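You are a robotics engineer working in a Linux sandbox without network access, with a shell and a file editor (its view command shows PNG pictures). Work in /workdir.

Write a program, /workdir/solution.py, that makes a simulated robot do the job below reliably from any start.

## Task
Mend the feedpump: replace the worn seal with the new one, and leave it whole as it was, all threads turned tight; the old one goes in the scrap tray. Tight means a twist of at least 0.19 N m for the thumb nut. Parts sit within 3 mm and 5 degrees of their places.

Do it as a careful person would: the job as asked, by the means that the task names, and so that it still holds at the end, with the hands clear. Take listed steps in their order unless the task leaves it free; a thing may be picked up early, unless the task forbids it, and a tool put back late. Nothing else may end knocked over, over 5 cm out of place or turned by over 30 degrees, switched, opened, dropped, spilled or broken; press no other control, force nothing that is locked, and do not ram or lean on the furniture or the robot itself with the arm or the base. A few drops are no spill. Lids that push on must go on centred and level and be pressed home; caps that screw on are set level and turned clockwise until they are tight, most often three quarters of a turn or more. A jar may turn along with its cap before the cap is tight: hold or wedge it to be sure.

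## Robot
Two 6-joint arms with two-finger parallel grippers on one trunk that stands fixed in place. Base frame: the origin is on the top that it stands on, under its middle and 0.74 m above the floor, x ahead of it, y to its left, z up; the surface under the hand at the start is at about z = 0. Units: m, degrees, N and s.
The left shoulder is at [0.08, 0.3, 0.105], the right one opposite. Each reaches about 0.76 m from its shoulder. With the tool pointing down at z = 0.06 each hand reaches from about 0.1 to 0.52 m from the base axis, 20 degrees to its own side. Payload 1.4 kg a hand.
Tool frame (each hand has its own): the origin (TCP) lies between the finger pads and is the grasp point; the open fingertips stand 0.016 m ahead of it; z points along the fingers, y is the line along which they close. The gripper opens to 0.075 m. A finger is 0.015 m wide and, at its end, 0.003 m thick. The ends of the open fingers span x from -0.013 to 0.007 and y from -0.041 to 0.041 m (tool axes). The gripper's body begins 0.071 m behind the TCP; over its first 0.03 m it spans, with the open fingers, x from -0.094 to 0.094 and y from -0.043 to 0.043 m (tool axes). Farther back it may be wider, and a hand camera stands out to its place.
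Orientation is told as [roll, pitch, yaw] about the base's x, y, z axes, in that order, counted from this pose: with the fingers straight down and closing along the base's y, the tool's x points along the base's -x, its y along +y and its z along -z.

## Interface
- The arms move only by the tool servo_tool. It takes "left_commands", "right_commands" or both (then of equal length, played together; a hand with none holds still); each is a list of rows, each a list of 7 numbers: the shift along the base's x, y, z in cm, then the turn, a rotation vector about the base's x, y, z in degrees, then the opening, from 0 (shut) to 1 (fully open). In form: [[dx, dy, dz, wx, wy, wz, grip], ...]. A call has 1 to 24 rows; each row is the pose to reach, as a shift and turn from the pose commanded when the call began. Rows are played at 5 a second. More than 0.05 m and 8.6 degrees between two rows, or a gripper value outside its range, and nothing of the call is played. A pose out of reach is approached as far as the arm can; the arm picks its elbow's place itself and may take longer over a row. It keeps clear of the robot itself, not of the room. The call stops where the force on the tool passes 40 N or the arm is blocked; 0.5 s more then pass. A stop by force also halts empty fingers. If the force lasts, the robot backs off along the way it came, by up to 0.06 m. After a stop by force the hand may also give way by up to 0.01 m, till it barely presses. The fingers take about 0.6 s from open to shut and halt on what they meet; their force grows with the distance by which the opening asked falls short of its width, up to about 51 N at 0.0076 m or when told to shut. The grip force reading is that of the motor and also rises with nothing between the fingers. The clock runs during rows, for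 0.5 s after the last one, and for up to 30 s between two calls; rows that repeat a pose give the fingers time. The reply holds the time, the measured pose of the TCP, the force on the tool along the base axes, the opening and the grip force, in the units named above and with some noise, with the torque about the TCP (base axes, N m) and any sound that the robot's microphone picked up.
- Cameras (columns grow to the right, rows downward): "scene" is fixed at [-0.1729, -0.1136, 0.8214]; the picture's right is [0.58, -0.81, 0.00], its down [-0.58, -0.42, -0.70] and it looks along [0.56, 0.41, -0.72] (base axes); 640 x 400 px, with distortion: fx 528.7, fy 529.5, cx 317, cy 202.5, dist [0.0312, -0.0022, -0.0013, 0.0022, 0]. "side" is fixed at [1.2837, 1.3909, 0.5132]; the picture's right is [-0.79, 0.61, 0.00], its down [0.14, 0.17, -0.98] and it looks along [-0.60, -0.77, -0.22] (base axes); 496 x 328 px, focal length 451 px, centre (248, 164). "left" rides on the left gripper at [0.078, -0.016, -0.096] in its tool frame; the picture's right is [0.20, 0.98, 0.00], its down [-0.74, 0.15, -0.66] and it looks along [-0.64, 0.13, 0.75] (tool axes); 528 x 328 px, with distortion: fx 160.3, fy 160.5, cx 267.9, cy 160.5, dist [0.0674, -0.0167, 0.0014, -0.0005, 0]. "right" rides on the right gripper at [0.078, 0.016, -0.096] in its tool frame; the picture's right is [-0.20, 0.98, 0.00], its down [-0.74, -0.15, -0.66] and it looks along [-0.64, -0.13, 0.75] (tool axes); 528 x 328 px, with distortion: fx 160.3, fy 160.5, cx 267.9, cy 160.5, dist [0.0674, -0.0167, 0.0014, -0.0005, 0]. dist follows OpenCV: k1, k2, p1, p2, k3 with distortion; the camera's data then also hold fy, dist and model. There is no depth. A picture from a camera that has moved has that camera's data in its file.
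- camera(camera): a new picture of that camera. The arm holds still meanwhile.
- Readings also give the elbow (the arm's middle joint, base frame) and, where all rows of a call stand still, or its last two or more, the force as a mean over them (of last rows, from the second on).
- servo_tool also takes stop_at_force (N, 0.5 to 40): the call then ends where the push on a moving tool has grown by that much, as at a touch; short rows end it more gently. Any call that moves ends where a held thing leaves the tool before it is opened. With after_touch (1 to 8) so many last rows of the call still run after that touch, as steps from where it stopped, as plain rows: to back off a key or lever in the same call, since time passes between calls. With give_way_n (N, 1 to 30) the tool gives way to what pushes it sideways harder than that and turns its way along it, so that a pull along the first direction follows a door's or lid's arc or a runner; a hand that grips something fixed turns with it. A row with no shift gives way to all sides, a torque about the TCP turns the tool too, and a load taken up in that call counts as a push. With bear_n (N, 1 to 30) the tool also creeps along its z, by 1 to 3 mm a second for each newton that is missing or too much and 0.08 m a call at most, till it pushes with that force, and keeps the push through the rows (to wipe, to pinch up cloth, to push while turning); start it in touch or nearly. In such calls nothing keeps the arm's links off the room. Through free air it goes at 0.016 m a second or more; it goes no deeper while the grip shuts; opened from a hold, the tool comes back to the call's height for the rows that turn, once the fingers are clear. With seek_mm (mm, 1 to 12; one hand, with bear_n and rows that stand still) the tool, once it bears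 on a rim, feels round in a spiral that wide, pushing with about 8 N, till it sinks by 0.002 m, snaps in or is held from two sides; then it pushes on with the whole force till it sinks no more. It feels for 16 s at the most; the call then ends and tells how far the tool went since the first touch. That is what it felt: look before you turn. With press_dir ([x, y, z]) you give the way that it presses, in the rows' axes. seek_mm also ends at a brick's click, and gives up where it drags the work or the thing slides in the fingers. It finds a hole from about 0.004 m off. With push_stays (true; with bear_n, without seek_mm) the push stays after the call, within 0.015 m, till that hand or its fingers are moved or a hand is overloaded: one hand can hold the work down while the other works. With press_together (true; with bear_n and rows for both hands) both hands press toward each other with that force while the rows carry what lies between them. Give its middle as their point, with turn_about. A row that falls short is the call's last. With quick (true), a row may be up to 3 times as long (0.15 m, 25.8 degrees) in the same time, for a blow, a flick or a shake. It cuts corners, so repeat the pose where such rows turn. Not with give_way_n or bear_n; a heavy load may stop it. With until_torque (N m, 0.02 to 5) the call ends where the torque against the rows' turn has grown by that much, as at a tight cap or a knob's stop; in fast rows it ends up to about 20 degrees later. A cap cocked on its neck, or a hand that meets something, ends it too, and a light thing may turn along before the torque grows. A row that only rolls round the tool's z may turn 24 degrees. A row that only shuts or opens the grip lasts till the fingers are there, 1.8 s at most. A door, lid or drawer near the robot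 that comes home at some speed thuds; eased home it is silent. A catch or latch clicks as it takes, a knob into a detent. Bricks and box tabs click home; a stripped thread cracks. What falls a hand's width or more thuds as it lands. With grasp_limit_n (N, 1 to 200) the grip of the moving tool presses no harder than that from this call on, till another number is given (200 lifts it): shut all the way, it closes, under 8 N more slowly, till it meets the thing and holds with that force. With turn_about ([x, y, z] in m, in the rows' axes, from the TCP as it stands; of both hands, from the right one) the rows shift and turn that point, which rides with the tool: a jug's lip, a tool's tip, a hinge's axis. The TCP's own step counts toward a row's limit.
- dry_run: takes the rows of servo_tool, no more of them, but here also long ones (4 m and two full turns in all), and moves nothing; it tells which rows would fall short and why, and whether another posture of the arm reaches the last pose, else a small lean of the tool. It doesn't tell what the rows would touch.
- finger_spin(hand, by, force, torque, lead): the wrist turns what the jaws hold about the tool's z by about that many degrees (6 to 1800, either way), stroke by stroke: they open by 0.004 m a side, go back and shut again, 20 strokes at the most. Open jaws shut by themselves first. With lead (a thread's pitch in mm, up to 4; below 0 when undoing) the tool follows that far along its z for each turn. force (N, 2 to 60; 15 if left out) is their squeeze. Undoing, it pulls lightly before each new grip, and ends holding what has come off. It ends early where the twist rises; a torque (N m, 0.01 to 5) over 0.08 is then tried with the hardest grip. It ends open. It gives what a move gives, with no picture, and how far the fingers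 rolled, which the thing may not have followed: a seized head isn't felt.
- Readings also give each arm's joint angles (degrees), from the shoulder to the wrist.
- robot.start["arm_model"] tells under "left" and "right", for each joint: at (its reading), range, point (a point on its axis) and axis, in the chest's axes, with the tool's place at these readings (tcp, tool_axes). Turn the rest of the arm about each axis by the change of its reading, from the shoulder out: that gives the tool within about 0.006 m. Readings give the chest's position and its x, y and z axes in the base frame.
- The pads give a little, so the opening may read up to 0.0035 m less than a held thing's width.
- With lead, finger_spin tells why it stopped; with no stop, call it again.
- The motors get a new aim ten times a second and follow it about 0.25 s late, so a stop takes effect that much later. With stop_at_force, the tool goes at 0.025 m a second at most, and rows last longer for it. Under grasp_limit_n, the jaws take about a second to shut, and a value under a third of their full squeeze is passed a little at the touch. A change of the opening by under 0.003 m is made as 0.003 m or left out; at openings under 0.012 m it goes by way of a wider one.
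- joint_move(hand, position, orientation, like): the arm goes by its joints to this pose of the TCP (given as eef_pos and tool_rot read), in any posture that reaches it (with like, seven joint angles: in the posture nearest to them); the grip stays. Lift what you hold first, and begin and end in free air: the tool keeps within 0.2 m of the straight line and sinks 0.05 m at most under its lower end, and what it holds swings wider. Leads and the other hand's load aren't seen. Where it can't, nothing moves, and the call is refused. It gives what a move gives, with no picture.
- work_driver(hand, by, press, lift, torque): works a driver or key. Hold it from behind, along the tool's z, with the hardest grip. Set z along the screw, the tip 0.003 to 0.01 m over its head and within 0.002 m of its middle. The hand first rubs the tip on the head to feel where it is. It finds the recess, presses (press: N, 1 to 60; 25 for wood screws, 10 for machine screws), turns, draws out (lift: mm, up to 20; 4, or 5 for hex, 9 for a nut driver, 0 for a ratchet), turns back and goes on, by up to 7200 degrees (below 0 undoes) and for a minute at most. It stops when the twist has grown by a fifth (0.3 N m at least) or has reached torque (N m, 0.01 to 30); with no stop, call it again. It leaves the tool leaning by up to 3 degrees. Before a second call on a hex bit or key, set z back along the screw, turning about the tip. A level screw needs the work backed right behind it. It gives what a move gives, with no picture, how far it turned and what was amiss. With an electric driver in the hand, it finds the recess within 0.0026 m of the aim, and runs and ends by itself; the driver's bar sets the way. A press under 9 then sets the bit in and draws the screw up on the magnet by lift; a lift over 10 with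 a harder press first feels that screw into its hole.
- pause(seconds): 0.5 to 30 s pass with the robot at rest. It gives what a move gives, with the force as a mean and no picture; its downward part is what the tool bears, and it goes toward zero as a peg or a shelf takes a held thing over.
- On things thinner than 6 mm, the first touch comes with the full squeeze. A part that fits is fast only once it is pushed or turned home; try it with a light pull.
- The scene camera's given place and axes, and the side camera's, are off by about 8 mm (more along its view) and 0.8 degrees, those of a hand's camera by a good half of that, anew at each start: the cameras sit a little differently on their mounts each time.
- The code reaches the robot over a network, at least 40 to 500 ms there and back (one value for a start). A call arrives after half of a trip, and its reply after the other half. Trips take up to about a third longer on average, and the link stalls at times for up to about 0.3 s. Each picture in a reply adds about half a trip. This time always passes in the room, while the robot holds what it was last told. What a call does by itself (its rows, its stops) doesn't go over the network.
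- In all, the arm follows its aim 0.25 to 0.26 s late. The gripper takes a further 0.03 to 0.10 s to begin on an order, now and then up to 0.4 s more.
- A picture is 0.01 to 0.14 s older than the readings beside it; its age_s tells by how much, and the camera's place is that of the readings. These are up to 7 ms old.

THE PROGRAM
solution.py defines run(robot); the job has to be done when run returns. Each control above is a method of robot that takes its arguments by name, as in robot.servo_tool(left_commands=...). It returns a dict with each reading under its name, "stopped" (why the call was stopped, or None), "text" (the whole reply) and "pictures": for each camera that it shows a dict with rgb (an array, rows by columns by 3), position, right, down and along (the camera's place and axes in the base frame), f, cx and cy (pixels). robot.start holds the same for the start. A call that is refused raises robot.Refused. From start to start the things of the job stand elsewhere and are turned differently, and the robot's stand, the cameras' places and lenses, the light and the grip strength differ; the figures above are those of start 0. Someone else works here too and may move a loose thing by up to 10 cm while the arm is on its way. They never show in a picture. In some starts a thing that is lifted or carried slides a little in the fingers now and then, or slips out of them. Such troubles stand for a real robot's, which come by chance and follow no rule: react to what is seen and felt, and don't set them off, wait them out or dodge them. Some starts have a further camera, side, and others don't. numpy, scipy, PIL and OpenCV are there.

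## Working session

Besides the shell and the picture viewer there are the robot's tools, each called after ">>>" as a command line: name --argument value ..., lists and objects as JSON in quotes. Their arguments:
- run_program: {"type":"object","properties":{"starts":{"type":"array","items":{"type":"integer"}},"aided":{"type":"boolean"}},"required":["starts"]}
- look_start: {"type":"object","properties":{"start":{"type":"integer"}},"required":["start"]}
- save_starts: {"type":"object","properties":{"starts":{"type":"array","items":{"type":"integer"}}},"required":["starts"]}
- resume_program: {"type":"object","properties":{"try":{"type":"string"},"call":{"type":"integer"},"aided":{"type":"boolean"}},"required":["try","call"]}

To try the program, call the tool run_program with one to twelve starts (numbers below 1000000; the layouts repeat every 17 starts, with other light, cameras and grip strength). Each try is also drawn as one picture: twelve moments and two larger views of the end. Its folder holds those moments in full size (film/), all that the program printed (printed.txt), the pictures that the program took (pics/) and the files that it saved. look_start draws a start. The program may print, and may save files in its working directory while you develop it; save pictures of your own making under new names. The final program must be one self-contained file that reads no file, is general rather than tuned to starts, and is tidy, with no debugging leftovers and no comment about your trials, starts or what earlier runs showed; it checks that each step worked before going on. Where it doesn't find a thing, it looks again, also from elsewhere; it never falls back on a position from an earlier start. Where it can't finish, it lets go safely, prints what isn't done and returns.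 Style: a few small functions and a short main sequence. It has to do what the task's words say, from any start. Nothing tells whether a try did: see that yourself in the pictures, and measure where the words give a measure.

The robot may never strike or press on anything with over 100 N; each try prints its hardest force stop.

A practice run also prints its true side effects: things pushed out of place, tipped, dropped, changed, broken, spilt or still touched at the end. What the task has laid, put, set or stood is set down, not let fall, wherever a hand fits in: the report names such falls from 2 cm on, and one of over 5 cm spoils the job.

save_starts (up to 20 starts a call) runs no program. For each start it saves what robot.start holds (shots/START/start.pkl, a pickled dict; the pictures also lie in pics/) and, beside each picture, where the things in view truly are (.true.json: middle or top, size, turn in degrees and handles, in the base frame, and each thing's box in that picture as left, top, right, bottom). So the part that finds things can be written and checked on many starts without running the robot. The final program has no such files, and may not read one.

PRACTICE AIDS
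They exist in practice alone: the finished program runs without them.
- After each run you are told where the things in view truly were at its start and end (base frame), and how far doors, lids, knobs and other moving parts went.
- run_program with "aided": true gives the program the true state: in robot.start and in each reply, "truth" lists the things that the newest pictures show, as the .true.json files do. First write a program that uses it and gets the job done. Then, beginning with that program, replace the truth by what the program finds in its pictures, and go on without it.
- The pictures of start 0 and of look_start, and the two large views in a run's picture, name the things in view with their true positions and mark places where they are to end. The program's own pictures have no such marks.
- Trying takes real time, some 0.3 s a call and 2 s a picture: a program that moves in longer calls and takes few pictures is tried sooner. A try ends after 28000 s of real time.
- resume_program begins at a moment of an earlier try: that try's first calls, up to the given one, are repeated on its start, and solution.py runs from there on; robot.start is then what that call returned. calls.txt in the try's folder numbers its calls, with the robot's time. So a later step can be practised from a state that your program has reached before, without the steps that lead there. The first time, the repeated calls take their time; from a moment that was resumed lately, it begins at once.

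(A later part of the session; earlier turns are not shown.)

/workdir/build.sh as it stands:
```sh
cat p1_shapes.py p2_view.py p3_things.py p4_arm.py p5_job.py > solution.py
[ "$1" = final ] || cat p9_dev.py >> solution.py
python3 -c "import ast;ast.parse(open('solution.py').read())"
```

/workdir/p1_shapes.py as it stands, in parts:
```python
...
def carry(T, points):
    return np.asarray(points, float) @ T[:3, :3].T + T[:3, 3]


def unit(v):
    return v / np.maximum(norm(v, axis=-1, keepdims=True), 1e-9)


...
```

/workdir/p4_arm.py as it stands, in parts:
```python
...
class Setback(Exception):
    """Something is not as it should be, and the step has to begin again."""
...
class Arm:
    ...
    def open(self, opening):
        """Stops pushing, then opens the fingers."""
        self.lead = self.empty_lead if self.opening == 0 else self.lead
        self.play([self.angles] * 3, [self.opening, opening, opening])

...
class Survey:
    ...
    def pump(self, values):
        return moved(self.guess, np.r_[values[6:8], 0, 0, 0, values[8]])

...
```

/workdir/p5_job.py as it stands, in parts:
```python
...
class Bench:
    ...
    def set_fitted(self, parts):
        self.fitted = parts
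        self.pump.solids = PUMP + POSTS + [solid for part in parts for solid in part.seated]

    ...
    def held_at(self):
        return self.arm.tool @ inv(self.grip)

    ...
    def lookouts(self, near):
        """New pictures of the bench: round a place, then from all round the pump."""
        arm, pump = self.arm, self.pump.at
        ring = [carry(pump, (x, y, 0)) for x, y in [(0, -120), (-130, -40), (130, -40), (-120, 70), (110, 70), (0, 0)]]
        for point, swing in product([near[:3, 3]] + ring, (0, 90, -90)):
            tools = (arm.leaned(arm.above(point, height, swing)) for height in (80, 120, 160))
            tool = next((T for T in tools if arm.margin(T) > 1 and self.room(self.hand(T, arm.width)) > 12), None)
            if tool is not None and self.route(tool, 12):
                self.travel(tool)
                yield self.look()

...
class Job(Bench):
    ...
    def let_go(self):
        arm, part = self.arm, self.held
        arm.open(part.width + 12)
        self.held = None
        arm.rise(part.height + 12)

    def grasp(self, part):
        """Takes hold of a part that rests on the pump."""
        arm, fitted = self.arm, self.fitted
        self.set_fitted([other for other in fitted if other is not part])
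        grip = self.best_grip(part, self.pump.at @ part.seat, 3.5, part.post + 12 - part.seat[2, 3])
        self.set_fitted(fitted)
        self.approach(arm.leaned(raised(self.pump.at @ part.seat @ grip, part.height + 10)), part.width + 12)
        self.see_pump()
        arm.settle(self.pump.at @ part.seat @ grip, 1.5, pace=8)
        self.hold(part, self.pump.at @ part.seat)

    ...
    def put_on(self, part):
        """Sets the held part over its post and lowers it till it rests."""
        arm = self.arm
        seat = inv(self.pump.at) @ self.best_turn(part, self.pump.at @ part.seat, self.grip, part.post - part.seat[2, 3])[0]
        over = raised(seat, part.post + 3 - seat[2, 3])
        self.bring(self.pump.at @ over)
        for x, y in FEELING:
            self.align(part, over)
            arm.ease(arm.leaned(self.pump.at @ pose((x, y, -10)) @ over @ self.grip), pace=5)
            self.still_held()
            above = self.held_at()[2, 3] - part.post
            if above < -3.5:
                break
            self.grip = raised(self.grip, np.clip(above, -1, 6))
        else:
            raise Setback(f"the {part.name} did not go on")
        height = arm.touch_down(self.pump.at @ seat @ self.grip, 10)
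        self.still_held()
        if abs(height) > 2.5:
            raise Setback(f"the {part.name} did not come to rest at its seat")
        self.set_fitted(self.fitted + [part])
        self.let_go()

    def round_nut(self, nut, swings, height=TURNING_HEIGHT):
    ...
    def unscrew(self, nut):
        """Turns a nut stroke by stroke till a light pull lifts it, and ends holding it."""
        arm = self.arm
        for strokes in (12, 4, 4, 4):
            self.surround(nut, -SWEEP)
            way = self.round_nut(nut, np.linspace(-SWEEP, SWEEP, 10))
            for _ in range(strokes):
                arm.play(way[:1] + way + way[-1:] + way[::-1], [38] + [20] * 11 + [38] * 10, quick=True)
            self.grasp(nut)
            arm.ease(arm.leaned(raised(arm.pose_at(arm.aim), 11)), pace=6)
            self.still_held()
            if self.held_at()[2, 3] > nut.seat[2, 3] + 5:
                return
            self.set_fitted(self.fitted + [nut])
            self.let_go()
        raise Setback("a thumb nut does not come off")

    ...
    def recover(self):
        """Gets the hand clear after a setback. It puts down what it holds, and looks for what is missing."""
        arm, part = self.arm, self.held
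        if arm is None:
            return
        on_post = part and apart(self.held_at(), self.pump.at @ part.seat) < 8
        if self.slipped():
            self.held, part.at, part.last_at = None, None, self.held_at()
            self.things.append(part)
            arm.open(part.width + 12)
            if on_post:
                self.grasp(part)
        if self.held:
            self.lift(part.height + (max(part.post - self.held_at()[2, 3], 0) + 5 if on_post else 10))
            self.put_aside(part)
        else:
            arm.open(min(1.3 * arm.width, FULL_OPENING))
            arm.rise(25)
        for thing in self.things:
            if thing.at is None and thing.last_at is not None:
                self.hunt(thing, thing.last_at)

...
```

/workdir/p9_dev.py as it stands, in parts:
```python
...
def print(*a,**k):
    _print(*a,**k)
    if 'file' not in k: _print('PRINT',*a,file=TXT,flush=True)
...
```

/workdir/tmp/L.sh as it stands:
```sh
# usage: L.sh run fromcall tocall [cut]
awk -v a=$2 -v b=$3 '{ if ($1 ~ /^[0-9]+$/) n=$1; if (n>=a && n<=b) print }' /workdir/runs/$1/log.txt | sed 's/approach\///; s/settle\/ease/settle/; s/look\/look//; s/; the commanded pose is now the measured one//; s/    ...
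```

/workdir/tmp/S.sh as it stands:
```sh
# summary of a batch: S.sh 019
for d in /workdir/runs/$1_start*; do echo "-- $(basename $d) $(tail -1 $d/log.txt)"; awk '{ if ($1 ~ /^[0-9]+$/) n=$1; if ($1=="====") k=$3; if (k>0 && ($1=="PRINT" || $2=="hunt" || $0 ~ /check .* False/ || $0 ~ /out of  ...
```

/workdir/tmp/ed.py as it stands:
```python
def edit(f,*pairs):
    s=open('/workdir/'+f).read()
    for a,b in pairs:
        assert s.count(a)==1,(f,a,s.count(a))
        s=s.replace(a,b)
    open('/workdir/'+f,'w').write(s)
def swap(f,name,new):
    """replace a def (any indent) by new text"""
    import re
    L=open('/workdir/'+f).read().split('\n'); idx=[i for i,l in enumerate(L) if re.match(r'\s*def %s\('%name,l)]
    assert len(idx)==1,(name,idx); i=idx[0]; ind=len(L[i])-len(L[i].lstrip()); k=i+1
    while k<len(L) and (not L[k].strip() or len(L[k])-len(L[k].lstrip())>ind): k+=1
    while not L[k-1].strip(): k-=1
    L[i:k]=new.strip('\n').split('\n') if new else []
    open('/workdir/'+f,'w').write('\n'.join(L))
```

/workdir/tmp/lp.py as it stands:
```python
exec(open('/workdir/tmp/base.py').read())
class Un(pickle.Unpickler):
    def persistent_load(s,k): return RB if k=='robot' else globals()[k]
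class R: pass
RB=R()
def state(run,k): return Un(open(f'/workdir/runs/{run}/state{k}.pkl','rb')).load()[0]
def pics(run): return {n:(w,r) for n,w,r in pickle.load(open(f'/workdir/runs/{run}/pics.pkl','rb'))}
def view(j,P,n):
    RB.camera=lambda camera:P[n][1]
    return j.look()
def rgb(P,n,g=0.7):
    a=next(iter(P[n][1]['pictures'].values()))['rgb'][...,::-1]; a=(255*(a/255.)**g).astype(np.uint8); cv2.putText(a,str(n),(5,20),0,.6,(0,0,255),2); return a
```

```bash
cd /workdir; grep -E "TRUTH" runs/020_start15/log.txt | head -14 | cut -c1-260; grep -E "free_spot" runs/020_start15/log.txt; cat > tmp/h7.py <<'E'
exec(open('/workdir/tmp/lp.py').read())
run='020_start15'; P=pics(run)
ns=[n for n in P if 155<n<200 and 'hunt' in P[n][0]]
print(ns)
ims=[rgb(P,n) for n in ns[:12]]
cv2.imwrite('/workdir/tmp/o.png',np.vstack([np.hstack((ims+[0*ims[0]]*3)[i:i+3]) for i in range(0,len(ims),3)]))
E
python3 tmp/h7.py
```

```text
2 PIC begin/find_mount/look | TRUTH wash block [235. -80.  54. -90.   0.]; new seal [-234.  -13.    5.   49.    0.]; pump head [ 0.  0. 82.  0.  0.]; clamp bar [  0.   0. 107.   0.   0.]; thumb nut [-28.   0. 117.   0.   0.] [ 28.   0. 117.   0.   0.]; scrap t
36 PIC unscrew/grasp/see_pump/look/look | TRUTH thumb nut [-28.   0. 117.   0.   0.] [ 28.   0. 123. -28.   0.]
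54 PIC unscrew/surround/see_pump/look/look | TRUTH thumb nut [   3. -100.    7.  106.    0.] [-28.   0. 117.   0.   0.]
71 PIC unscrew/grasp/see_pump/look/look | TRUTH thumb nut [   3. -100.    7.  106.    0.] [-28.   0. 123.  -8.   0.]
87 PIC grasp/see_pump/look/look | TRUTH thumb nut [ -57. -100.    7.  127.    0.] [   3. -100.    7.  106.    0.]
102 PIC grasp/see_pump/look/look | TRUTH clamp bar [-161. -101.    5.    0.    0.]
120 PIC grasp/see_pump/look/look | TRUTH support ring [ 0.  0. 66.  0.  0.]; seal collar [ 0.  0. 85.  0.  0.]; pump head [  41. -182.   20.  -60.    0.]; worn seal [ 0.  0. 75.  0.  0.]
135 PIC scrap/grasp/see_pump/look/look | TRUTH worn seal [ 0.  0. 75.  1.  0.]
141 PIC scrap/look_at/look/look | TRUTH worn seal [199.  -3.  83. -77.   0.]
150 PIC hunt/lookouts/look/look | TRUTH seal collar [  62.  -99.    5. -120.    0.]
162 PIC hunt/lookouts/look/look | TRUTH worn seal [202.   6.   9. -75.   0.]
210 PIC put_on/align/see_pump/look/look | TRUTH new seal [  4.  -1. 103. 141.   0.]
212 PIC put_on/align/see_pump/look/look | TRUTH new seal [  2.   0. 103. 141.   0.]
215 PIC put_on/align/see_pump/look/look | TRUTH new seal [  2.   0. 103. 142.   0.]
     . free_spot [   0. -100.    0.][  0.   0. 135.]
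     . free_spot [ -60. -100.    0.][  0.   0. 135.]
     . free_spot [-160. -100.    0.][0. 0. 0.]
     . free_spot [  40. -180.    0.][  0.   0. -60.]
     . free_spot [  60. -100.    0.][   0.    0. -120.]
     . free_spot [-120.    0.    0.][  0.   0. 150.]
[156, 158, 160, 162, 166, 169, 174, 176, 178, 180, 182, 184, 186, 190, 192, 194]
```

View /workdir/tmp/o.png

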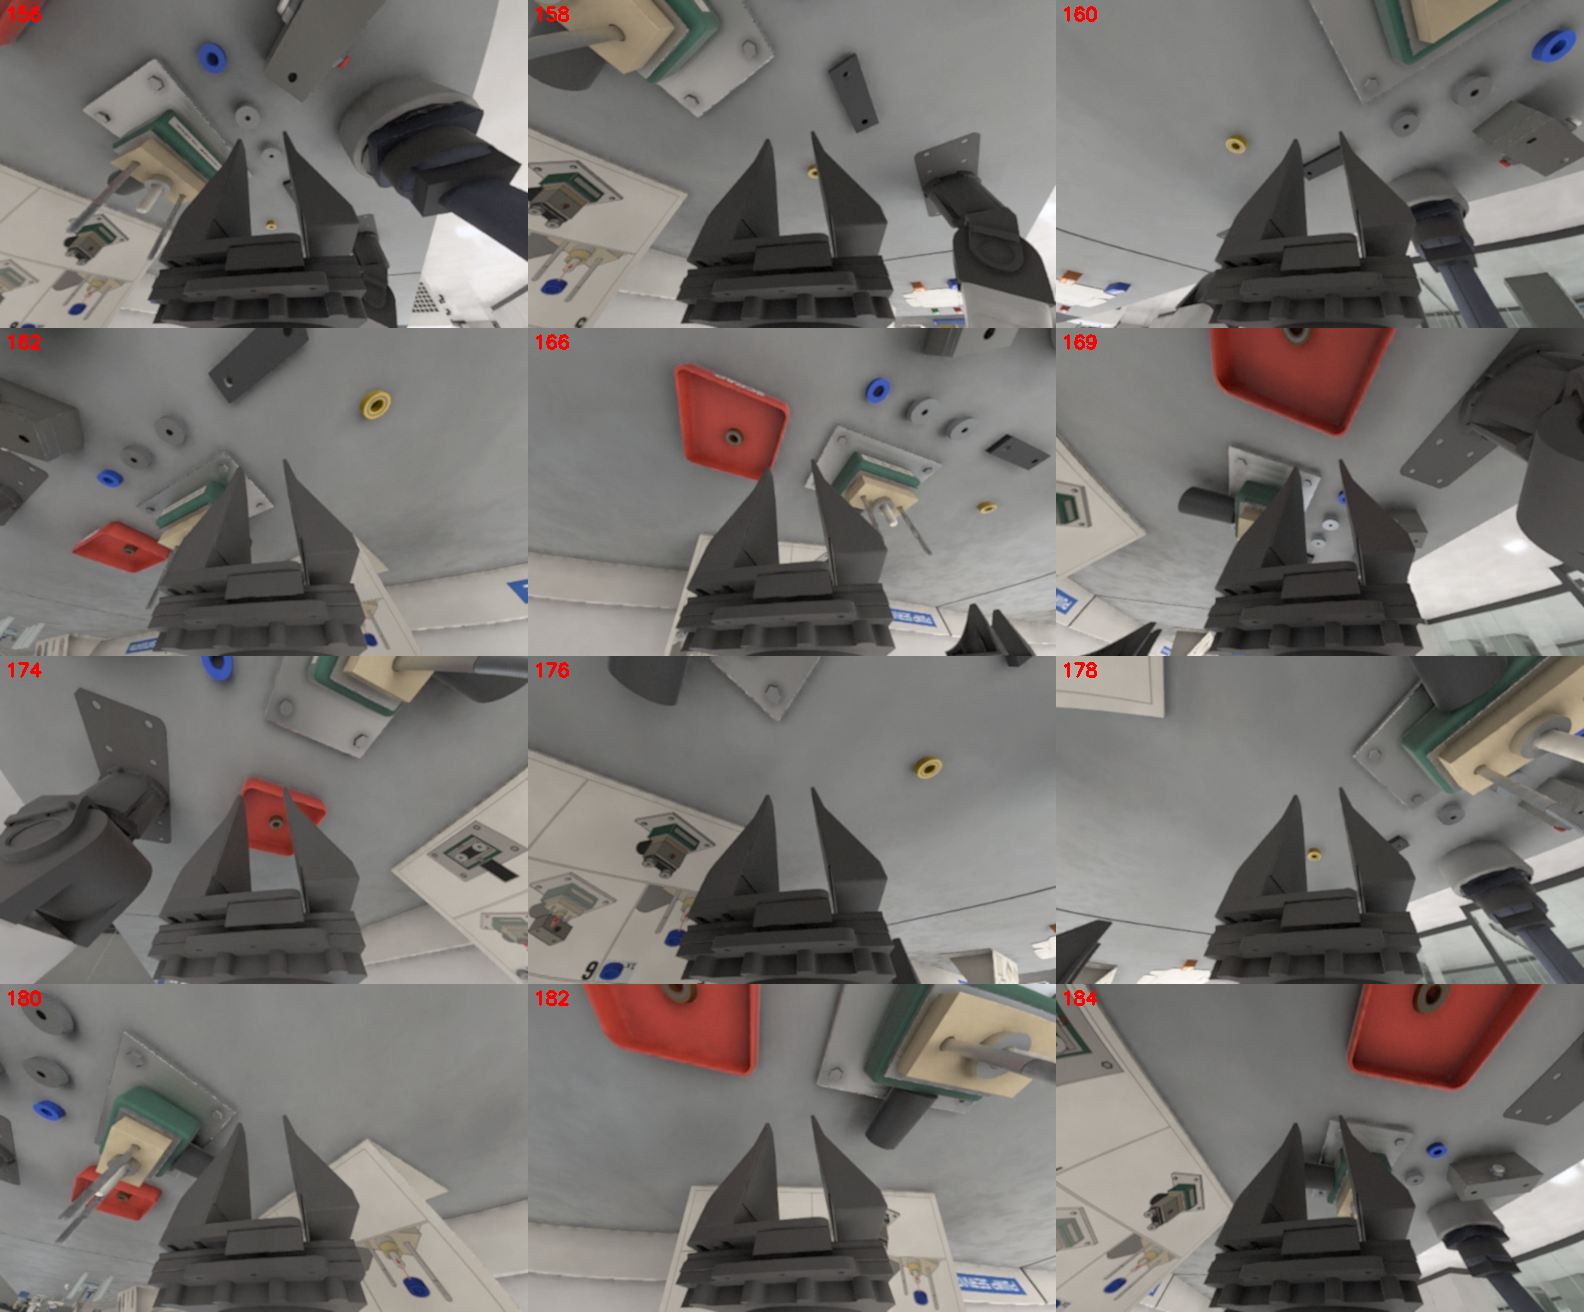

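```bash
cd /workdir/tmp && cat > e31.py <<'E'
from ed import *
edit('p5_job.py',
("""        arm, pump = self.arm, self.pump.at
        ring = [carry(pump, (x, y, 0)) for x, y in [(0, -120), (-130, -40), (130, -40), (-120, 70), (110, 70), (0, 0)]]
        for point, swing in product([near[:3, 3]] + ring, (0, 90, -90)):
""","""        arm, place = self.arm, near[:3, 3]
        ring = [carry(self.pump.at, (x, y, 0)) for x, y in [(0, -120), (-130, -40), (130, -40), (-120, 70), (110, 70), (0, 0)]]
        for point, swing in product([place, place + 55 * unit(place - arm.chain.shoulder)] + ring, (0, 90, -90)):
"""),
("""            if on_post:
                self.grasp(part)
        if self.held:
""","""            if on_post:
                self.grasp(part)
        elif on_post and abs((self.held_at() - part.seat)[2, 3]) < 2.5:
            self.leave_fitted()
        if self.held:
"""),
("""            raise Setback(f"the {part.name} did not come to rest at its seat")
        self.set_fitted(self.fitted + [part])
        self.let_go()
""","""            raise Setback(f"the {part.name} did not come to rest at its seat")
        self.leave_fitted()
"""),
("""            self.set_fitted(self.fitted + [nut])
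            self.let_go()
""","""            self.leave_fitted()
"""),
("""    def grasp(self, part):
""","""    def leave_fitted(self):
        self.set_fitted(self.fitted + [self.held])
        self.let_go()

    def grasp(self, part):
"""))
E
python3 e31.py; cd ..; echo '{}' > dev.json; sh build.sh
```

```text
(no output)
```

>>> run_program --starts '[1,5,24,40,51,53,54,55,59,62,64,66]' --aided true

```text
start 1: the program ran to its end; ended at 928 s after 368 calls; force stops 0; side effects: none; picture: runs/022_start1/film.png
truly, at the start (base frame, m): wash block middle [0.322, 0.202, 0.054], turned -135.0 degrees; new seal middle [0.398, 0.379, 0.005], turned -47.0 degrees; pump head middle [0.322, 0.202, 0.082], turned -135.0 degrees; clamp bar middle [0.322, 0.202, 0.107], turned -135.0 degrees; thumb nut middle [0.342, 0.221, 0.117], turned -135.0 degrees; thumb nut middle [0.302, 0.182, 0.117], turned -135.0 degrees; pmp scrap top [0.18, 0.06, 0.004], turned -135.0 degrees; scrap tray middle [0.18, 0.06, 0.013], turned -135.0 degrees; leaflet middle [0.526, -0.042, 0.133], turned -144.0 degrees
truly, at the end (base frame, m): wash block middle [0.322, 0.201, 0.054], turned -135.0 degrees; new seal middle [0.322, 0.201, 0.075], turned -105.0 degrees; pump head middle [0.322, 0.202, 0.082], turned -135.0 degrees; clamp bar middle [0.322, 0.202, 0.106], turned -135.0 degrees; thumb nut middle [0.342, 0.221, 0.117], turned 4.0 degrees; thumb nut middle [0.302, 0.182, 0.117], turned 159.0 degrees; worn seal middle [0.184, 0.06, 0.009], turned -150.0 degrees; pmp scrap top [0.18, 0.06, 0.004], turned -135.0 degrees; scrap tray middle [0.18, 0.06, 0.013], turned -135.0 degrees; leaflet middle [0.526, -0.042, 0.133], turned -144.0 degrees
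The pump has its new seal and is whole again.

start 5: the program ran to its end; ended at 691 s after 262 calls; force stops 0; side effects: none; picture: runs/022_start5/film.png
truly, at the start (base frame, m): wash block middle [0.322, 0.202, 0.054], turned -135.0 degrees; new seal middle [0.423, 0.25, 0.005], turned 78.0 degrees; pump head middle [0.322, 0.202, 0.082], turned -135.0 degrees; clamp bar middle [0.322, 0.202, 0.107], turned -135.0 degrees; thumb nut middle [0.342, 0.221, 0.117], turned -135.0 degrees; thumb nut middle [0.302, 0.182, 0.117], turned -135.0 degrees; pmp scrap top [0.18, 0.06, 0.004], turned -135.0 degrees; leaflet middle [0.506, -0.03, 0.133], turned -145.0 degrees; scrap tray middle [0.18, 0.06, 0.013], turned -135.0 degrees
truly, at the end (base frame, m): wash block middle [0.322, 0.202, 0.054], turned -135.0 degrees; support ring middle [0.322, 0.201, 0.066], turned -135.0 degrees; new seal middle [0.321, 0.202, 0.075], turned 60.0 degrees; seal collar middle [0.321, 0.202, 0.085], turned -135.0 degrees; pump head middle [0.322, 0.202, 0.082], turned -135.0 degrees; clamp bar middle [0.148, 0.362, 0.005], turned -147.0 degrees; thumb nut middle [0.295, 0.315, 0.007], turned -69.0 degrees; thumb nut middle [0.251, 0.274, 0.007], turned -17.0 degrees; worn seal middle [0.18, 0.058, 0.009], turned 150.0 degrees; pmp scrap top [0.18, 0.06, 0.004], turned -135.0 degrees; leaflet middle [0.506, -0.03, 0.133], turned -145.0 degrees; scrap tray middle [0.18, 0.06, 0.013], turned -135.0 degrees
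take off the clamp bar: the clamp bar slipped from the fingers
take off the clamp bar: stopped in row 1 (left hand): the held thing left the tool; the commanded pose is now the measured one
fit the clamp bar: the clamp bar is out of reach
fit the clamp bar: the clamp bar is out of reach
fit the clamp bar: the clamp bar is out of reach
fit the clamp bar: the clamp bar is out of reach
fit the clamp bar: the clamp bar is out of reach
Not done: fit the clamp bar, fit a thumb nut, screw it down, fit a thumb nut, screw it down, tighten the other nut again, take the hand away

start 24: the program ran to its end; ended at 1094 s after 426 calls; force stops 0; side effects: none; picture: runs/022_start24/film.png
truly, at the start (base frame, m): wash block middle [0.322, 0.202, 0.054], turned -135.0 degrees; new seal middle [0.237, 0.152, 0.005], turned -180.0 degrees; pump head middle [0.322, 0.202, 0.082], turned -135.0 degrees; clamp bar middle [0.322, 0.202, 0.107], turned -135.0 degrees; thumb nut middle [0.342, 0.221, 0.117], turned -135.0 degrees; thumb nut middle [0.302, 0.182, 0.117], turned -135.0 degrees; pmp scrap top [0.18, 0.06, 0.004], turned -135.0 degrees; scrap tray middle [0.18, 0.06, 0.013], turned -135.0 degrees; leaflet middle [0.634, 0.029, 0.133], turned -140.0 degrees
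truly, at the end (base frame, m): wash block middle [0.322, 0.202, 0.054], turned -135.0 degrees; new seal middle [0.322, 0.202, 0.075], turned -165.0 degrees; pump head middle [0.322, 0.202, 0.082], turned -135.0 degrees; clamp bar middle [0.322, 0.201, 0.106], turned -135.0 degrees; thumb nut middle [0.342, 0.221, 0.117], turned -73.0 degrees; thumb nut middle [0.302, 0.182, 0.117], turned -64.0 degrees; worn seal middle [0.186, 0.061, 0.009], turned -165.0 degrees; pmp scrap top [0.18, 0.06, 0.004], turned -135.0 degrees; scrap tray middle [0.18, 0.06, 0.013], turned -135.0 degrees; leaflet middle [0.634, 0.029, 0.133], turned -140.0 degrees
scrap the worn seal: the worn seal would not stand there
The pump has its new seal and is whole again.

start 40: the program ran to its end; ended at 1179 s after 486 calls; force stops 0; side effects: none; picture: runs/022_start40/film.png
truly, at the start (base frame, m): wash block middle [0.392, 0.272, 0.054], turned -135.0 degrees; new seal middle [0.29, 0.298, 0.005], turned 59.0 degrees; pump head middle [0.392, 0.272, 0.082], turned -135.0 degrees; clamp bar middle [0.392, 0.272, 0.107], turned -135.0 degrees; thumb nut middle [0.412, 0.292, 0.117], turned -135.0 degrees; thumb nut middle [0.373, 0.252, 0.117], turned -135.0 degrees; pmp scrap top [0.251, 0.131, 0.004], turned -135.0 degrees; scrap tray middle [0.251, 0.131, 0.013], turned -135.0 degrees; leaflet middle [0.71, 0.053, 0.133], turned -132.0 degrees
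truly, at the end (base frame, m): wash block middle [0.393, 0.272, 0.054], turned -135.0 degrees; pump head middle [0.393, 0.273, 0.082], turned -136.0 degrees; clamp bar middle [0.393, 0.272, 0.106], turned -135.0 degrees; thumb nut middle [0.412, 0.292, 0.117], turned -157.0 degrees; thumb nut middle [0.357, 0.338, 0.007], turned -80.0 degrees; worn seal middle [0.255, 0.13, 0.009], turned -150.0 degrees; pmp scrap top [0.251, 0.131, 0.004], turned -135.0 degrees; scrap tray middle [0.251, 0.131, 0.013], turned -135.0 degrees; leaflet middle [0.71, 0.053, 0.133], turned -132.0 degrees
take off the thumb nut: stopped in row 21 (left hand): the held thing left the tool; the commanded pose is now the measured one
fit the pump head: stopped in row 5 (left hand): the held thing left the tool; the commanded pose is now the measured one
fit a thumb nut: the thumb nut did not go on
fit a thumb nut: the fingers missed the thumb nut
fit a thumb nut: the fingers missed the thumb nut
fit a thumb nut: the fingers missed the thumb nut
fit a thumb nut: the fingers missed the thumb nut
fit a thumb nut: the fingers missed the thumb nut
Not done: fit a thumb nut, screw it down, tighten the other nut again, take the hand away

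start 51: the program ran to its end; ended at 1102 s after 364 calls; force stops 0; side effects: none; picture: runs/022_start51/film.png
truly, at the start (base frame, m): wash block middle [0.392, 0.272, 0.054], turned -135.0 degrees; new seal middle [0.455, 0.177, 0.005], turned 20.0 degrees; pump head middle [0.392, 0.272, 0.082], turned -135.0 degrees; clamp bar middle [0.392, 0.272, 0.107], turned -135.0 degrees; thumb nut middle [0.412, 0.292, 0.117], turned -135.0 degrees; thumb nut middle [0.373, 0.252, 0.117], turned -135.0 degrees; pmp scrap top [0.251, 0.131, 0.004], turned -135.0 degrees; scrap tray middle [0.251, 0.131, 0.013], turned -135.0 degrees; leaflet middle [0.572, -0.001, 0.133], turned -152.0 degrees
truly, at the end (base frame, m): wash block middle [0.392, 0.272, 0.054], turned -135.0 degrees; new seal middle [0.455, 0.177, 0.005], turned 20.0 degrees; pump head middle [0.392, 0.272, 0.082], turned -135.0 degrees; clamp bar middle [0.267, 0.286, 0.005], turned -135.0 degrees; thumb nut middle [0.365, 0.386, 0.007], turned -128.0 degrees; thumb nut middle [0.322, 0.342, 0.007], turned -48.0 degrees; pmp scrap top [0.251, 0.131, 0.004], turned -135.0 degrees; scrap tray middle [0.251, 0.131, 0.013], turned -135.0 degrees; leaflet middle [0.572, -0.001, 0.133], turned -152.0 degrees
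take off the pump head: stopped in row 6 (left hand): the held thing left the tool; the commanded pose is now the measured one
take off the pump head: the pump head is nowhere to be seen
take off the pump head: the pump head is nowhere to be seen
take off the pump head: the pump head is nowhere to be seen
take off the pump head: the pump head is nowhere to be seen
Not done: take off the pump head, take off the seal collar, scrap the worn seal, fit the new seal, fit the seal collar, fit the pump head, fit the clamp bar, fit a thumb nut, screw it down, fit a thumb nut, screw it down, tighten the other nut again, take the hand away

start 53: the program ran to its end; ended at 920 s after 377 calls; force stops 0; side effects: none; picture: runs/022_start53/film.png
truly, at the start (base frame, m): wash block middle [0.322, 0.202, 0.054], turned -135.0 degrees; new seal middle [0.343, 0.349, 0.005], turned 82.0 degrees; pump head middle [0.322, 0.202, 0.082], turned -135.0 degrees; clamp bar middle [0.322, 0.202, 0.107], turned -135.0 degrees; thumb nut middle [0.342, 0.221, 0.117], turned -135.0 degrees; thumb nut middle [0.302, 0.182, 0.117], turned -135.0 degrees; pmp scrap top [0.18, 0.06, 0.004], turned -135.0 degrees; scrap tray middle [0.18, 0.06, 0.013], turned -135.0 degrees; leaflet middle [0.591, -0.003, 0.133], turned -122.0 degrees
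truly, at the end (base frame, m): wash block middle [0.322, 0.202, 0.054], turned -135.0 degrees; pump head middle [0.322, 0.202, 0.082], turned -135.0 degrees; clamp bar middle [0.322, 0.201, 0.106], turned -136.0 degrees; thumb nut middle [0.342, 0.221, 0.117], turned 154.0 degrees; thumb nut middle [0.302, 0.182, 0.117], turned 164.0 degrees; worn seal middle [0.183, 0.057, 0.009], turned 150.0 degrees; pmp scrap top [0.18, 0.06, 0.004], turned -135.0 degrees; scrap tray middle [0.18, 0.06, 0.013], turned -135.0 degrees; leaflet middle [0.591, -0.003, 0.133], turned -122.0 degrees
The pump has its new seal and is whole again.

start 54: the program ran to its end; ended at 891 s after 371 calls; force stops 0; side effects: none; picture: runs/022_start54/film.png
truly, at the start (base frame, m): wash block middle [0.357, 0.237, 0.054], turned -135.0 degrees; new seal middle [0.437, 0.362, 0.005], turned 142.0 degrees; pump head middle [0.357, 0.237, 0.082], turned -135.0 degrees; clamp bar middle [0.357, 0.237, 0.106], turned -135.0 degrees; thumb nut middle [0.377, 0.257, 0.117], turned -136.0 degrees; thumb nut middle [0.337, 0.217, 0.117], turned -135.0 degrees; pmp scrap top [0.216, 0.095, 0.004], turned -135.0 degrees; leaflet middle [0.595, 0.077, 0.133], turned -146.0 degrees; scrap tray middle [0.216, 0.095, 0.013], turned -135.0 degrees
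truly, at the end (base frame, m): wash block middle [0.357, 0.237, 0.054], turned -135.0 degrees; pump head middle [0.357, 0.237, 0.082], turned -135.0 degrees; clamp bar middle [0.357, 0.237, 0.106], turned -136.0 degrees; thumb nut middle [0.377, 0.257, 0.117], turned -41.0 degrees; thumb nut middle [0.337, 0.217, 0.117], turned -2.0 degrees; worn seal middle [0.217, 0.091, 0.009], turned 150.0 degrees; pmp scrap top [0.216, 0.095, 0.004], turned -135.0 degrees; scrap tray middle [0.216, 0.095, 0.013], turned -135.0 degrees; leaflet middle [0.595, 0.077, 0.133], turned -146.0 degrees
The pump has its new seal and is whole again.

start 55: the program ran to its end; ended at 984 s after 365 calls; force stops 0; side effects: none; picture: runs/022_start55/film.png
truly, at the start (base frame, m): wash block middle [0.322, 0.202, 0.054], turned -135.0 degrees; new seal middle [0.478, 0.231, 0.005], turned 175.0 degrees; pump head middle [0.322, 0.202, 0.082], turned -135.0 degrees; clamp bar middle [0.322, 0.202, 0.107], turned -135.0 degrees; thumb nut middle [0.342, 0.221, 0.117], turned -135.0 degrees; thumb nut middle [0.302, 0.182, 0.117], turned -135.0 degrees; pmp scrap top [0.18, 0.06, 0.004], turned -135.0 degrees; leaflet middle [0.532, -0.002, 0.133], turned -138.0 degrees; scrap tray middle [0.18, 0.06, 0.013], turned -135.0 degrees
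truly, at the end (base frame, m): wash block middle [0.322, 0.202, 0.054], turned -135.0 degrees; pump head middle [0.322, 0.202, 0.082], turned -135.0 degrees; clamp bar middle [0.321, 0.201, 0.106], turned -135.0 degrees; thumb nut middle [0.342, 0.221, 0.117], turned -43.0 degrees; thumb nut middle [0.302, 0.182, 0.117], turned 171.0 degrees; worn seal middle [0.183, 0.057, 0.009], turned 150.0 degrees; pmp scrap top [0.18, 0.06, 0.004], turned -135.0 degrees; scrap tray middle [0.18, 0.06, 0.013], turned -135.0 degrees; leaflet middle [0.532, -0.002, 0.133], turned -138.0 degrees
The pump has its new seal and is whole again.

start 59: the program ran to its end; ended at 928 s after 366 calls; force stops 0; side effects: none; picture: runs/022_start59/film.png
truly, at the start (base frame, m): wash block middle [0.357, 0.308, 0.054], turned -135.0 degrees; new seal middle [0.314, 0.423, 0.005], turned -97.0 degrees; pump head middle [0.357, 0.308, 0.082], turned -135.0 degrees; clamp bar middle [0.357, 0.308, 0.107], turned -135.0 degrees; thumb nut middle [0.377, 0.327, 0.117], turned -135.0 degrees; thumb nut middle [0.337, 0.288, 0.117], turned -135.0 degrees; pmp scrap top [0.216, 0.166, 0.004], turned -135.0 degrees; scrap tray middle [0.216, 0.166, 0.013], turned -135.0 degrees; leaflet middle [0.504, 0.001, 0.133], turned -127.0 degrees
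truly, at the end (base frame, m): wash block middle [0.357, 0.308, 0.054], turned -136.0 degrees; new seal middle [0.357, 0.307, 0.075], turned -132.0 degrees; pump head middle [0.357, 0.308, 0.082], turned -135.0 degrees; clamp bar middle [0.357, 0.307, 0.106], turned -136.0 degrees; thumb nut middle [0.377, 0.327, 0.117], turned -174.0 degrees; thumb nut middle [0.337, 0.288, 0.117], turned -33.0 degrees; scrap tray middle [0.216, 0.166, 0.013], turned -135.0 degrees; leaflet middle [0.504, 0.001, 0.133], turned -127.0 degrees
The pump has its new seal and is whole again.

start 62: the program ran to its end; ended at 955 s after 390 calls; force stops 0; side effects: none; picture: runs/022_start62/film.png
truly, at the start (base frame, m): wash block middle [0.357, 0.237, 0.054], turned -135.0 degrees; new seal middle [0.506, 0.493, 0.005], turned -143.0 degrees; pump head middle [0.357, 0.237, 0.082], turned -135.0 degrees; clamp bar middle [0.357, 0.237, 0.106], turned -135.0 degrees; thumb nut middle [0.377, 0.257, 0.117], turned -135.0 degrees; thumb nut middle [0.337, 0.217, 0.117], turned -135.0 degrees; pmp scrap top [0.216, 0.095, 0.004], turned -135.0 degrees; scrap tray middle [0.216, 0.095, 0.013], turned -135.0 degrees; leaflet middle [0.504, -0.015, 0.133], turned -115.0 degrees
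truly, at the end (base frame, m): wash block middle [0.357, 0.237, 0.054], turned -135.0 degrees; new seal middle [0.357, 0.237, 0.075], turned 165.0 degrees; pump head middle [0.357, 0.237, 0.082], turned -135.0 degrees; clamp bar middle [0.357, 0.237, 0.106], turned -136.0 degrees; thumb nut middle [0.377, 0.257, 0.117], turned 17.0 degrees; thumb nut middle [0.337, 0.217, 0.117], turned -3.0 degrees; worn seal middle [0.219, 0.092, 0.009], turned 150.0 degrees; pmp scrap top [0.216, 0.095, 0.004], turned -135.0 degrees; scrap tray middle [0.216, 0.095, 0.013], turned -135.0 degrees; leaflet middle [0.504, -0.015, 0.133], turned -115.0 degrees
take off the pump head: stopped in row 10 (left hand): the held thing left the tool; the commanded pose is now the measured one
The pump has its new seal and is whole again.

start 64: the program ran to its end; ended at 988 s after 380 calls; force stops 0; side effects: none; picture: runs/022_start64/film.png
truly, at the start (base frame, m): wash block middle [0.322, 0.202, 0.054], turned -135.0 degrees; new seal middle [0.395, 0.182, 0.005], turned -101.0 degrees; pump head middle [0.322, 0.202, 0.082], turned -135.0 degrees; clamp bar middle [0.322, 0.202, 0.107], turned -135.0 degrees; thumb nut middle [0.342, 0.221, 0.117], turned -135.0 degrees; thumb nut middle [0.302, 0.182, 0.117], turned -135.0 degrees; pmp scrap top [0.18, 0.06, 0.004], turned -135.0 degrees; scrap tray middle [0.18, 0.06, 0.013], turned -135.0 degrees; leaflet middle [0.587, -0.019, 0.133], turned -122.0 degrees
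truly, at the end (base frame, m): wash block middle [0.322, 0.201, 0.054], turned -135.0 degrees; new seal middle [0.322, 0.202, 0.075], turned -98.0 degrees; pump head middle [0.322, 0.202, 0.082], turned -135.0 degrees; clamp bar middle [0.321, 0.201, 0.106], turned -135.0 degrees; thumb nut middle [0.342, 0.221, 0.117], turned -66.0 degrees; thumb nut middle [0.302, 0.182, 0.117], turned 169.0 degrees; worn seal middle [0.182, 0.057, 0.009], turned 150.0 degrees; pmp scrap top [0.18, 0.06, 0.004], turned -135.0 degrees; scrap tray middle [0.18, 0.06, 0.013], turned -135.0 degrees; leaflet middle [0.587, -0.019, 0.133], turned -122.0 degrees
The pump has its new seal and is whole again.

start 66: the program ran to its end; ended at 1170 s after 465 calls; force stops 0; side effects: none; picture: runs/022_start66/film.png
truly, at the start (base frame, m): wash block middle [0.235, -0.08, 0.054], turned -90.0 degrees; new seal middle [0.222, 0.154, 0.005], turned -41.0 degrees; pump head middle [0.235, -0.08, 0.082], turned -90.0 degrees; clamp bar middle [0.235, -0.08, 0.107], turned -90.0 degrees; thumb nut middle [0.235, -0.052, 0.117], turned -90.0 degrees; thumb nut middle [0.235, -0.108, 0.117], turned -90.0 degrees; pmp scrap top [0.235, -0.28, 0.004], turned -90.0 degrees; scrap tray middle [0.235, -0.28, 0.013], turned -90.0 degrees; leaflet middle [0.564, -0.105, 0.133], turned -80.0 degrees
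truly, at the end (base frame, m): wash block middle [0.235, -0.08, 0.054], turned -90.0 degrees; new seal middle [0.235, -0.08, 0.075], turned 60.0 degrees; pump head middle [0.235, -0.08, 0.082], turned -90.0 degrees; clamp bar middle [0.235, -0.08, 0.106], turned -90.0 degrees; thumb nut middle [0.235, -0.052, 0.117], turned -147.0 degrees; thumb nut middle [0.235, -0.108, 0.117], turned -33.0 degrees; worn seal middle [0.239, -0.283, 0.009], turned -165.0 degrees; pmp scrap top [0.235, -0.28, 0.004], turned -90.0 degrees; scrap tray middle [0.235, -0.28, 0.013], turned -90.0 degrees; leaflet middle [0.564, -0.105, 0.133], turned -80.0 degrees
fit the new seal: something is in the hand's way
fit the new seal: something is in the hand's way
The pump has its new seal and is whole again.
```

```bash
cd /workdir; sh tmp/S.sh 022 150 10
```

```text
-- 022_start1 END call 368 t 927.7 cpu 93
11 242 . check thumb nut False [0.1, 0.0, 0.0] [-61.3 -98.7 0. ][ 0. 0. 149.8]
11 246 . hunt thumb nut [0.79, 0.8, 0.8, 0.8, 0.66, 0.0] [-112.2 -67.4 0. ][ 0. 0. 130.4]
-- 022_start24 END call 426 t 1094.4 cpu 106
6 151 PRINT scrap the worn seal: the worn seal would not stand there
-- 022_start40 END call 486 t 1178.6 cpu 138
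1 42 PRINT take off the thumb nut: stopped in row 21 (left hand): the held thing left the tool; the commanded pose is now the measured one
1 53 . hunt thumb nut [0.0, 0.25, 0.57, 0.57, 0.37, 0.0] [-17.2 -69.5 0. ][ 0. 0. 127.6]
9 217 PRINT fit the pump head: stopped in row 5 (left hand): the held thing left the tool; the commanded pose is now the measured one
9 226 . hunt pump head [0.8, 0.3, 0.0, 0.34, 0.41, 0.71] [ -38.9 -124.9 0. ][0. 0. 8.9]
11 352 PRINT fit a thumb nut: the thumb nut did not go on
13 425 . check thumb nut False [0.8, 0.8, 0.8] [ -15.2 -130.5 0. ][ 0. 0. 127.6]
13 429 . hunt thumb nut [0.6, 0.6, 0.0, 0.31, 0.46, 0.0] [-17.1 -72.5 0. ][ 0. 0. 143.7]
13 438 PRINT fit a thumb nut: the fingers missed the thumb nut
-- 022_start5 END call 262 t 690.5 cpu 105
3 92 PRINT take off the clamp bar: the clamp bar slipped from the fingers
3 93 PRINT take off the clamp bar: stopped in row 1 (left hand): the held thing left the tool; the commanded pose is now the measured one
3 125 . hunt clamp bar [0.49, 0.9, 0.58, 0.36, 0.33, 0.3] [ 15.9 -234. 0. ][ 0. 0. -12.]
10 251 PRINT fit the clamp bar: the clamp bar is out of reach
-- 022_start51 END call 364 t 1101.9 cpu 330
4 113 PRINT take off the pump head: stopped in row 6 (left hand): the held thing left the tool; the commanded pose is now the measured one
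4 174 PRINT take off the pump head: the pump head is nowhere to be seen
-- 022_start53 END call 377 t 919.5 cpu 95
8 172 . check seal collar False [0.98, 0.23, 0.22] [ -43. -138.2 0. ][ 0. 0. 30.]
8 177 . hunt seal collar [0.87, 0.96] [-138.8 -128.5 0. ][ 0. 0. -44.5]
-- 022_start54 END call 371 t 890.5 cpu 89
-- 022_start55 END call 365 t 983.6 cpu 85
-- 022_start59 END call 366 t 927.7 cpu 87
-- 022_start62 END call 390 t 954.7 cpu 96
4 109 PRINT take off the pump head: stopped in row 10 (left hand): the held thing left the tool; the commanded pose is now the measured one
-- 022_start64 END call 380 t 987.5 cpu 94
-- 022_start66 END call 465 t 1170.3 cpu 131
7 180 PRINT fit the new seal: something is in the hand's way
```

```bash
cd /workdir; sh tmp/L.sh 022_start51 100 130 190 'fit_pump|\. settle'
```

```text
100 t317 set_down/let_go/open [ 87.1 -99.1 17.4][ -0.4 -15.1 -179.7] F [1 0 0] w37.8 g0 
101 t318 set_down/let_go/rise/move [ 87.8 -100.2 33.9][ -0.3 -15. -179.8] F [-1 0 -2] w37.8 g0 
==== step 4 take off the pump head call 101 cpu 38
102 t319 grasp/travel/move [ 86.5 -100.2 83.7][ -0.2 -15. -179.5] F [ 0 0 -3] w51.8 g0 
103 t321 grasp/travel [ 33.1 -1.5 183. ][ -0.9 -20.1 -179.5] F [-4 2 -3] w51.8 g0 
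104 t322 grasp/travel/move [ 32.9 -0.5 134. ][ 0.2 -19.3 -179.9] F [ 3 -1 2] w51.8 g0 
105 t325 grasp/settle [ 32.8 -0.6 132.9][ 0. -20. -179.9] F [1 0 0] w51.8 g0 
106 PIC grasp/see_pump/ | TRUTH clamp bar [ 78.5 -98.3 5. 0. 0. ]
107 t331 grasp/settle [32.5 0.4 82.4][ 0. -19.9 180. ] F [ 1 0 -1] w51.8 g0 
108 t332 grasp/hold/shut [32.6 0.3 82.4][ 0. -19.9 180. ] F [ 1 0 -1] w39.8 g51 
 . hold pump head part in tool [-23.8 0. 30.1]
109 t334 lift/move [ 32.6 -0. 150.1][ 0.4 -19.7 179.9] F [-2 1 -6] w39.4 g51 
110 t337 lift/settle [ 32.3 0.9 150.3][ 0.8 -19.2 179.8] F [ 1 1 -4] w39.4 g51 
111 t340 lift/settle [ 32.2 0.9 155.7][ 0.2 -19.7 -179.8] F [ 0 0 -5] w39.4 g51 
 . free_spot [-160. -80. 0.][0. 0. 0.]
112 t343 set_down/bring/travel/move [ 32.4 0.6 163.8][ 0.1 -19.8 180. ] F [-1 1 -7] w39.4 g51 
113 t344 set_down/bring/travel [-79.4 -48.8 168.5][ -2. -19.5 -179.5] F [0 0 0] w0.0 g29 stopped in row 6 (left hand): the held thing left the tool ['stopped in row 6 (left hand): the held t
PRINT take off the pump head: stopped in row 6 (left hand): the held thing left the tool
114 t346 recover/open [-79.1 -48.8 168.4][ -1.9 -19.5 -179.4] F [0 0 0] w51.8 g0 
115 t348 recover/open [-78.9 -48.6 168.4][ -1.9 -19.5 -179.5] F [1 0 0] w67.8 g0 
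116 t349 recover/rise/move [-78.1 -48.9 194.3][ -2.3 -20. -179.4] F [-3 0 -3] w67.8 g0 
117 t351 recover/hunt/lookouts/travel [-110.2 -49. 83.4][ 0.3 -0.3 147.6] F [0 0 1] w67.8 g0 
118 PIC recover/hunt/lookouts/ 
119 t357 recover/hunt/lookouts/travel [-110.8 -48.5 74.7][ 1.1 -0.1 -123.5] F [ 0 -1 -1] w67.8 g0 
120 PIC recover/hunt/lookouts/ 
121 t366 recover/hunt/lookouts/travel [-112.9 -50.4 93.2][-0.6 0.1 58.2] F [0 0 0] w67.8 g0 
122 t366 recover/hunt/lookouts/travel/move [-112.4 -51.1 79.4][-0.5 0.1 58.3] F [4 1 2] w67.8 g0 
123 PIC recover/hunt/lookouts/ 
124 t371 recover/hunt/lookouts/travel/move [-111.3 -51.6 82. ][-0.8 0.2 58.2] F [-1 1 -2] w67.8 g0 
125 t374 recover/hunt/lookouts/travel [-152.6 -20.3 84.3][ 0.3 -5.4 146.7] F [0 1 0] w67.8 g0 
126 PIC recover/hunt/lookouts/ 
127 t380 recover/hunt/lookouts/travel [-155.8 -18.3 82.9][ -0.6 -0.2 -123.6] F [ 0 0 -1] w67.8 g0 
128 t382 recover/hunt/lookouts/travel/move [-153.7 -19.5 80. ][ 0. -0. -123.3] F [-2 -1 -2] w67.8 g0 
129 PIC recover/hunt/lookouts/ 
130 t390 recover/hunt/lookouts/travel [-156.2 -22.5 79.1][-0.2 -0. 58.2] F [1 0 0] w67.8 g0 
```

```bash
cd /workdir; sh tmp/L.sh 022_start5 86 127 190 'fit_pump|\. settle'
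```

```text
86 t292 grasp/travel [ 10.8 -0.7 192.8][ -2. -15.3 -179.5] F [-2 1 -1] w38.3 g0 
87 t293 grasp/travel/move [ 9.8 0.1 143. ][ -0.3 -14.8 -179.8] F [ 1 -1 2] w38.3 g0 
88 t296 grasp/settle [ 8.6 -0.2 142.6][ -0.2 -15. -179.9] F [0 0 0] w38.3 g0 
89 PIC grasp/see_pump/ | TRUTH thumb nut [ -0.7 -101.1 7. 118. 0. ] [-60.8 -99. 7. 66. 0. ]
90 t300 grasp/settle [ 8. -0.3 123.2][ 0.1 -15.2 179.9] F [1 0 0] w38.3 g0 
91 t301 grasp/hold/shut [ 7.5 0.8 123.2][ -0.2 -15. -179.9] F [0 0 0] w24.8 g57 
 . hold clamp bar part in tool [-1.7 -0. 22.3]
92 t303 lift/move [ 7.6 0.8 159.8][ -0.6 -15.3 -179.8] F [-2 1 -1] w15.5 g0 
PRINT take off the clamp bar: the clamp bar slipped from the fingers
93 t303 recover/open [ 7.6 0.9 159.8][ -0.7 -15.3 -179.8] F [-2 1 -1] w0.0 g40 stopped in row 1 (left hand): the held thing left the tool ['stopped in row 1 (left hand): the held thing left 
PRINT take off the clamp bar: stopped in row 1 (left hand): the held thing left the tool
94 t305 recover/open [ 7.4 0.8 159.8][ -0.7 -15.3 -179.8] F [0 0 0] w0.0 g44 
95 t306 recover/rise/move [ 7.5 1.1 184.2][ -1.2 -15.5 -179.7] F [-1 1 -3] w0.0 g44 
96 t309 recover/hunt/lookouts/travel [ 0.8 0.3 161.4][ 0.6 -0.3 115.2] F [-4 2 -3] w0.0 g44 
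97 PIC recover/hunt/lookouts/ | TRUTH clamp bar [ 0.7 -2.1 126. 0. 41. ]
98 t315 recover/hunt/lookouts/travel [ 0.7 0.6 158.7][ 0.7 -0. -155.6] F [ 0 -1 0] w0.0 g44 
99 PIC recover/hunt/lookouts/ 
100 t324 recover/hunt/lookouts/travel [ -0.6 -0.1 158.4][-0.5 0.1 25.7] F [1 1 0] w0.0 g44 
101 PIC recover/hunt/lookouts/ 
102 t331 recover/hunt/lookouts/travel [-19.5 43.5 160.9][ 0.2 -3.2 114.5] F [-4 2 -3] w0.0 g43 
103 PIC recover/hunt/lookouts/ 
104 t338 recover/hunt/lookouts/travel [-20.2 44.1 117.2][ 0.9 0. -155.6] F [2 0 1] w0.0 g44 
105 PIC recover/hunt/lookouts/ 
106 t344 recover/hunt/lookouts/travel/move [-19.9 44. 122.7][ 0.8 0. -155.4] F [-4 1 -2] w0.0 g45 
107 t349 recover/hunt/lookouts/travel [-21.3 44.8 163.8][ 1.6 -0. 25.8] F [ 1 1 -1] w0.0 g44 
108 t350 recover/hunt/lookouts/travel/move [-22.2 45.2 124.4][ 0.6 0.1 25.5] F [ 1 -1 1] w0.0 g43 
109 PIC recover/hunt/lookouts/ | TRUTH clamp bar [ 9.9 -236.2 5. -12. 180. ]
110 t356 recover/hunt/lookouts/travel/move [-21.2 45.1 181.6][ 5.2 -0.5 25.2] F [-2 2 -2] w0.0 g44 
111 t361 recover/hunt/lookouts/travel [ -0.8 -122.3 80.4][ 0.7 0.8 131.2] F [ 3 -1 1] w0.0 g44 
112 PIC recover/hunt/lookouts/ 
113 t366 recover/hunt/lookouts/travel/move [ -0.8 -123.1 109.2][ 0.7 0.7 131.3] F [ 0 0 -3] w0.0 g43 
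114 t369 recover/hunt/lookouts/travel [ -1.2 -119.4 99.9][ 0.2 -0.2 -138.7] F [3 0 1] w0.0 g44 
115 t370 recover/hunt/lookouts/travel/move [ 0.8 -122. 80.8][ 0.6 -0.1 -138.4] F [1 0 2] w0.0 g44 
116 PIC recover/hunt/lookouts/ 
117 t375 recover/hunt/lookouts/travel/move [ 0.3 -121.5 110. ][ 0.7 -0.1 -138.4] F [ 0 0 -2] w0.0 g44 
118 t381 recover/hunt/lookouts/travel [ 22.4 -148.9 113.1][ -0.2 0.1 120. ] F [0 1 0] w0.0 g44 
119 t385 recover/hunt/lookouts/travel [ 0.1 -118.3 114.2][ 0.2 -0.2 42.4] F [ 2 -1 0] w0.0 g44 
120 t386 recover/hunt/lookouts/travel/move [ 1.3 -120.6 81.3][-0.1 0. 42. ] F [2 0 1] w0.0 g45 
121 PIC recover/hunt/lookouts/ 
122 t394 recover/hunt/lookouts/travel [-127. -40.3 80.7][ 0.4 0.3 138.9] F [-4 -1 -1] w0.0 g44 
123 PIC recover/hunt/lookouts/ 
124 t400 recover/hunt/lookouts/travel [-129. -39.7 77.9][ 1.1 -0.2 -131.3] F [ 2 0 -1] w0.0 g43 
125 PIC recover/hunt/lookouts/ 
 . hunt clamp bar [0.49, 0.9, 0.58, 0.36, 0.33, 0.3] [ 15.9 -234. 0. ][ 0. 0. -12.]
==== step 4 take off the pump head call 125 cpu 76
126 t403 grasp/travel/move [-129. -40.6 126.4][ 0.9 -0.1 -130.6] F [-1 1 -1] w52.6 g0 
127 t406 grasp/travel [ 32.4 0.6 142.4][ 0.4 -19.1 -179.8] F [ 4 -1 1] w52.6 g0 
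```

```bash
cd /workdir; cat > tmp/pp.py <<'E'
exec(open('/workdir/tmp/lp.py').read())
run=sys.argv[1]; P=pics(run); a,b=int(sys.argv[2]),int(sys.argv[3]); most=int(sys.argv[4]) if len(sys.argv)>4 else 9
ns=[n for n in P if a<=n<=b][:most]; print(ns)
ims=[cv2.resize(rgb(P,n),(528,328)) for n in ns]
cv2.imwrite('/workdir/tmp/o.png',np.vstack([np.hstack((ims+[0*ims[0]]*3)[i:i+3]) for i in range(0,len(ims),3)]))
E
python3 tmp/pp.py 022_start51 115 150 9; ls runs/022_start51 runs/022_start51/film; grep TRUTH runs/022_start51/log.txt | tail -3 | cut -c1-200
```

```text
[118, 120, 123, 126, 129, 131, 133, 135, 137]
runs/022_start51:
calls.txt
film
film.png
log.txt
pics
pics.pkl
printed.txt
solution.py
state0.pkl
state1.pkl
state2.pkl
state3.pkl
state4.pkl
state5.pkl

runs/022_start51/film:
00_0s.png
01_58s.png
02_83s.png
03_127s.png
04_185s.png
05_266s.png
06_332s.png
07_465s.png
08_659s.png
09_862s.png
10_962s.png
11_1102s.png
73 PIC unscrew/grasp/see_pump/look/look | TRUTH clamp bar [ -0.7  -0.7 107.    0.    0. ]; thumb nut [  0. -99.   7.  87.   0.] [-28.3  -0.  123.  -21.    0. ]
90 PIC grasp/see_pump/look/look | TRUTH thumb nut [  0. -99.   7.  87.   0.] [-61.5 -99.7   7.    7.    0. ]
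106 PIC grasp/see_pump/look/look | TRUTH clamp bar [ 78.5 -98.3   5.    0.    0. ]
```

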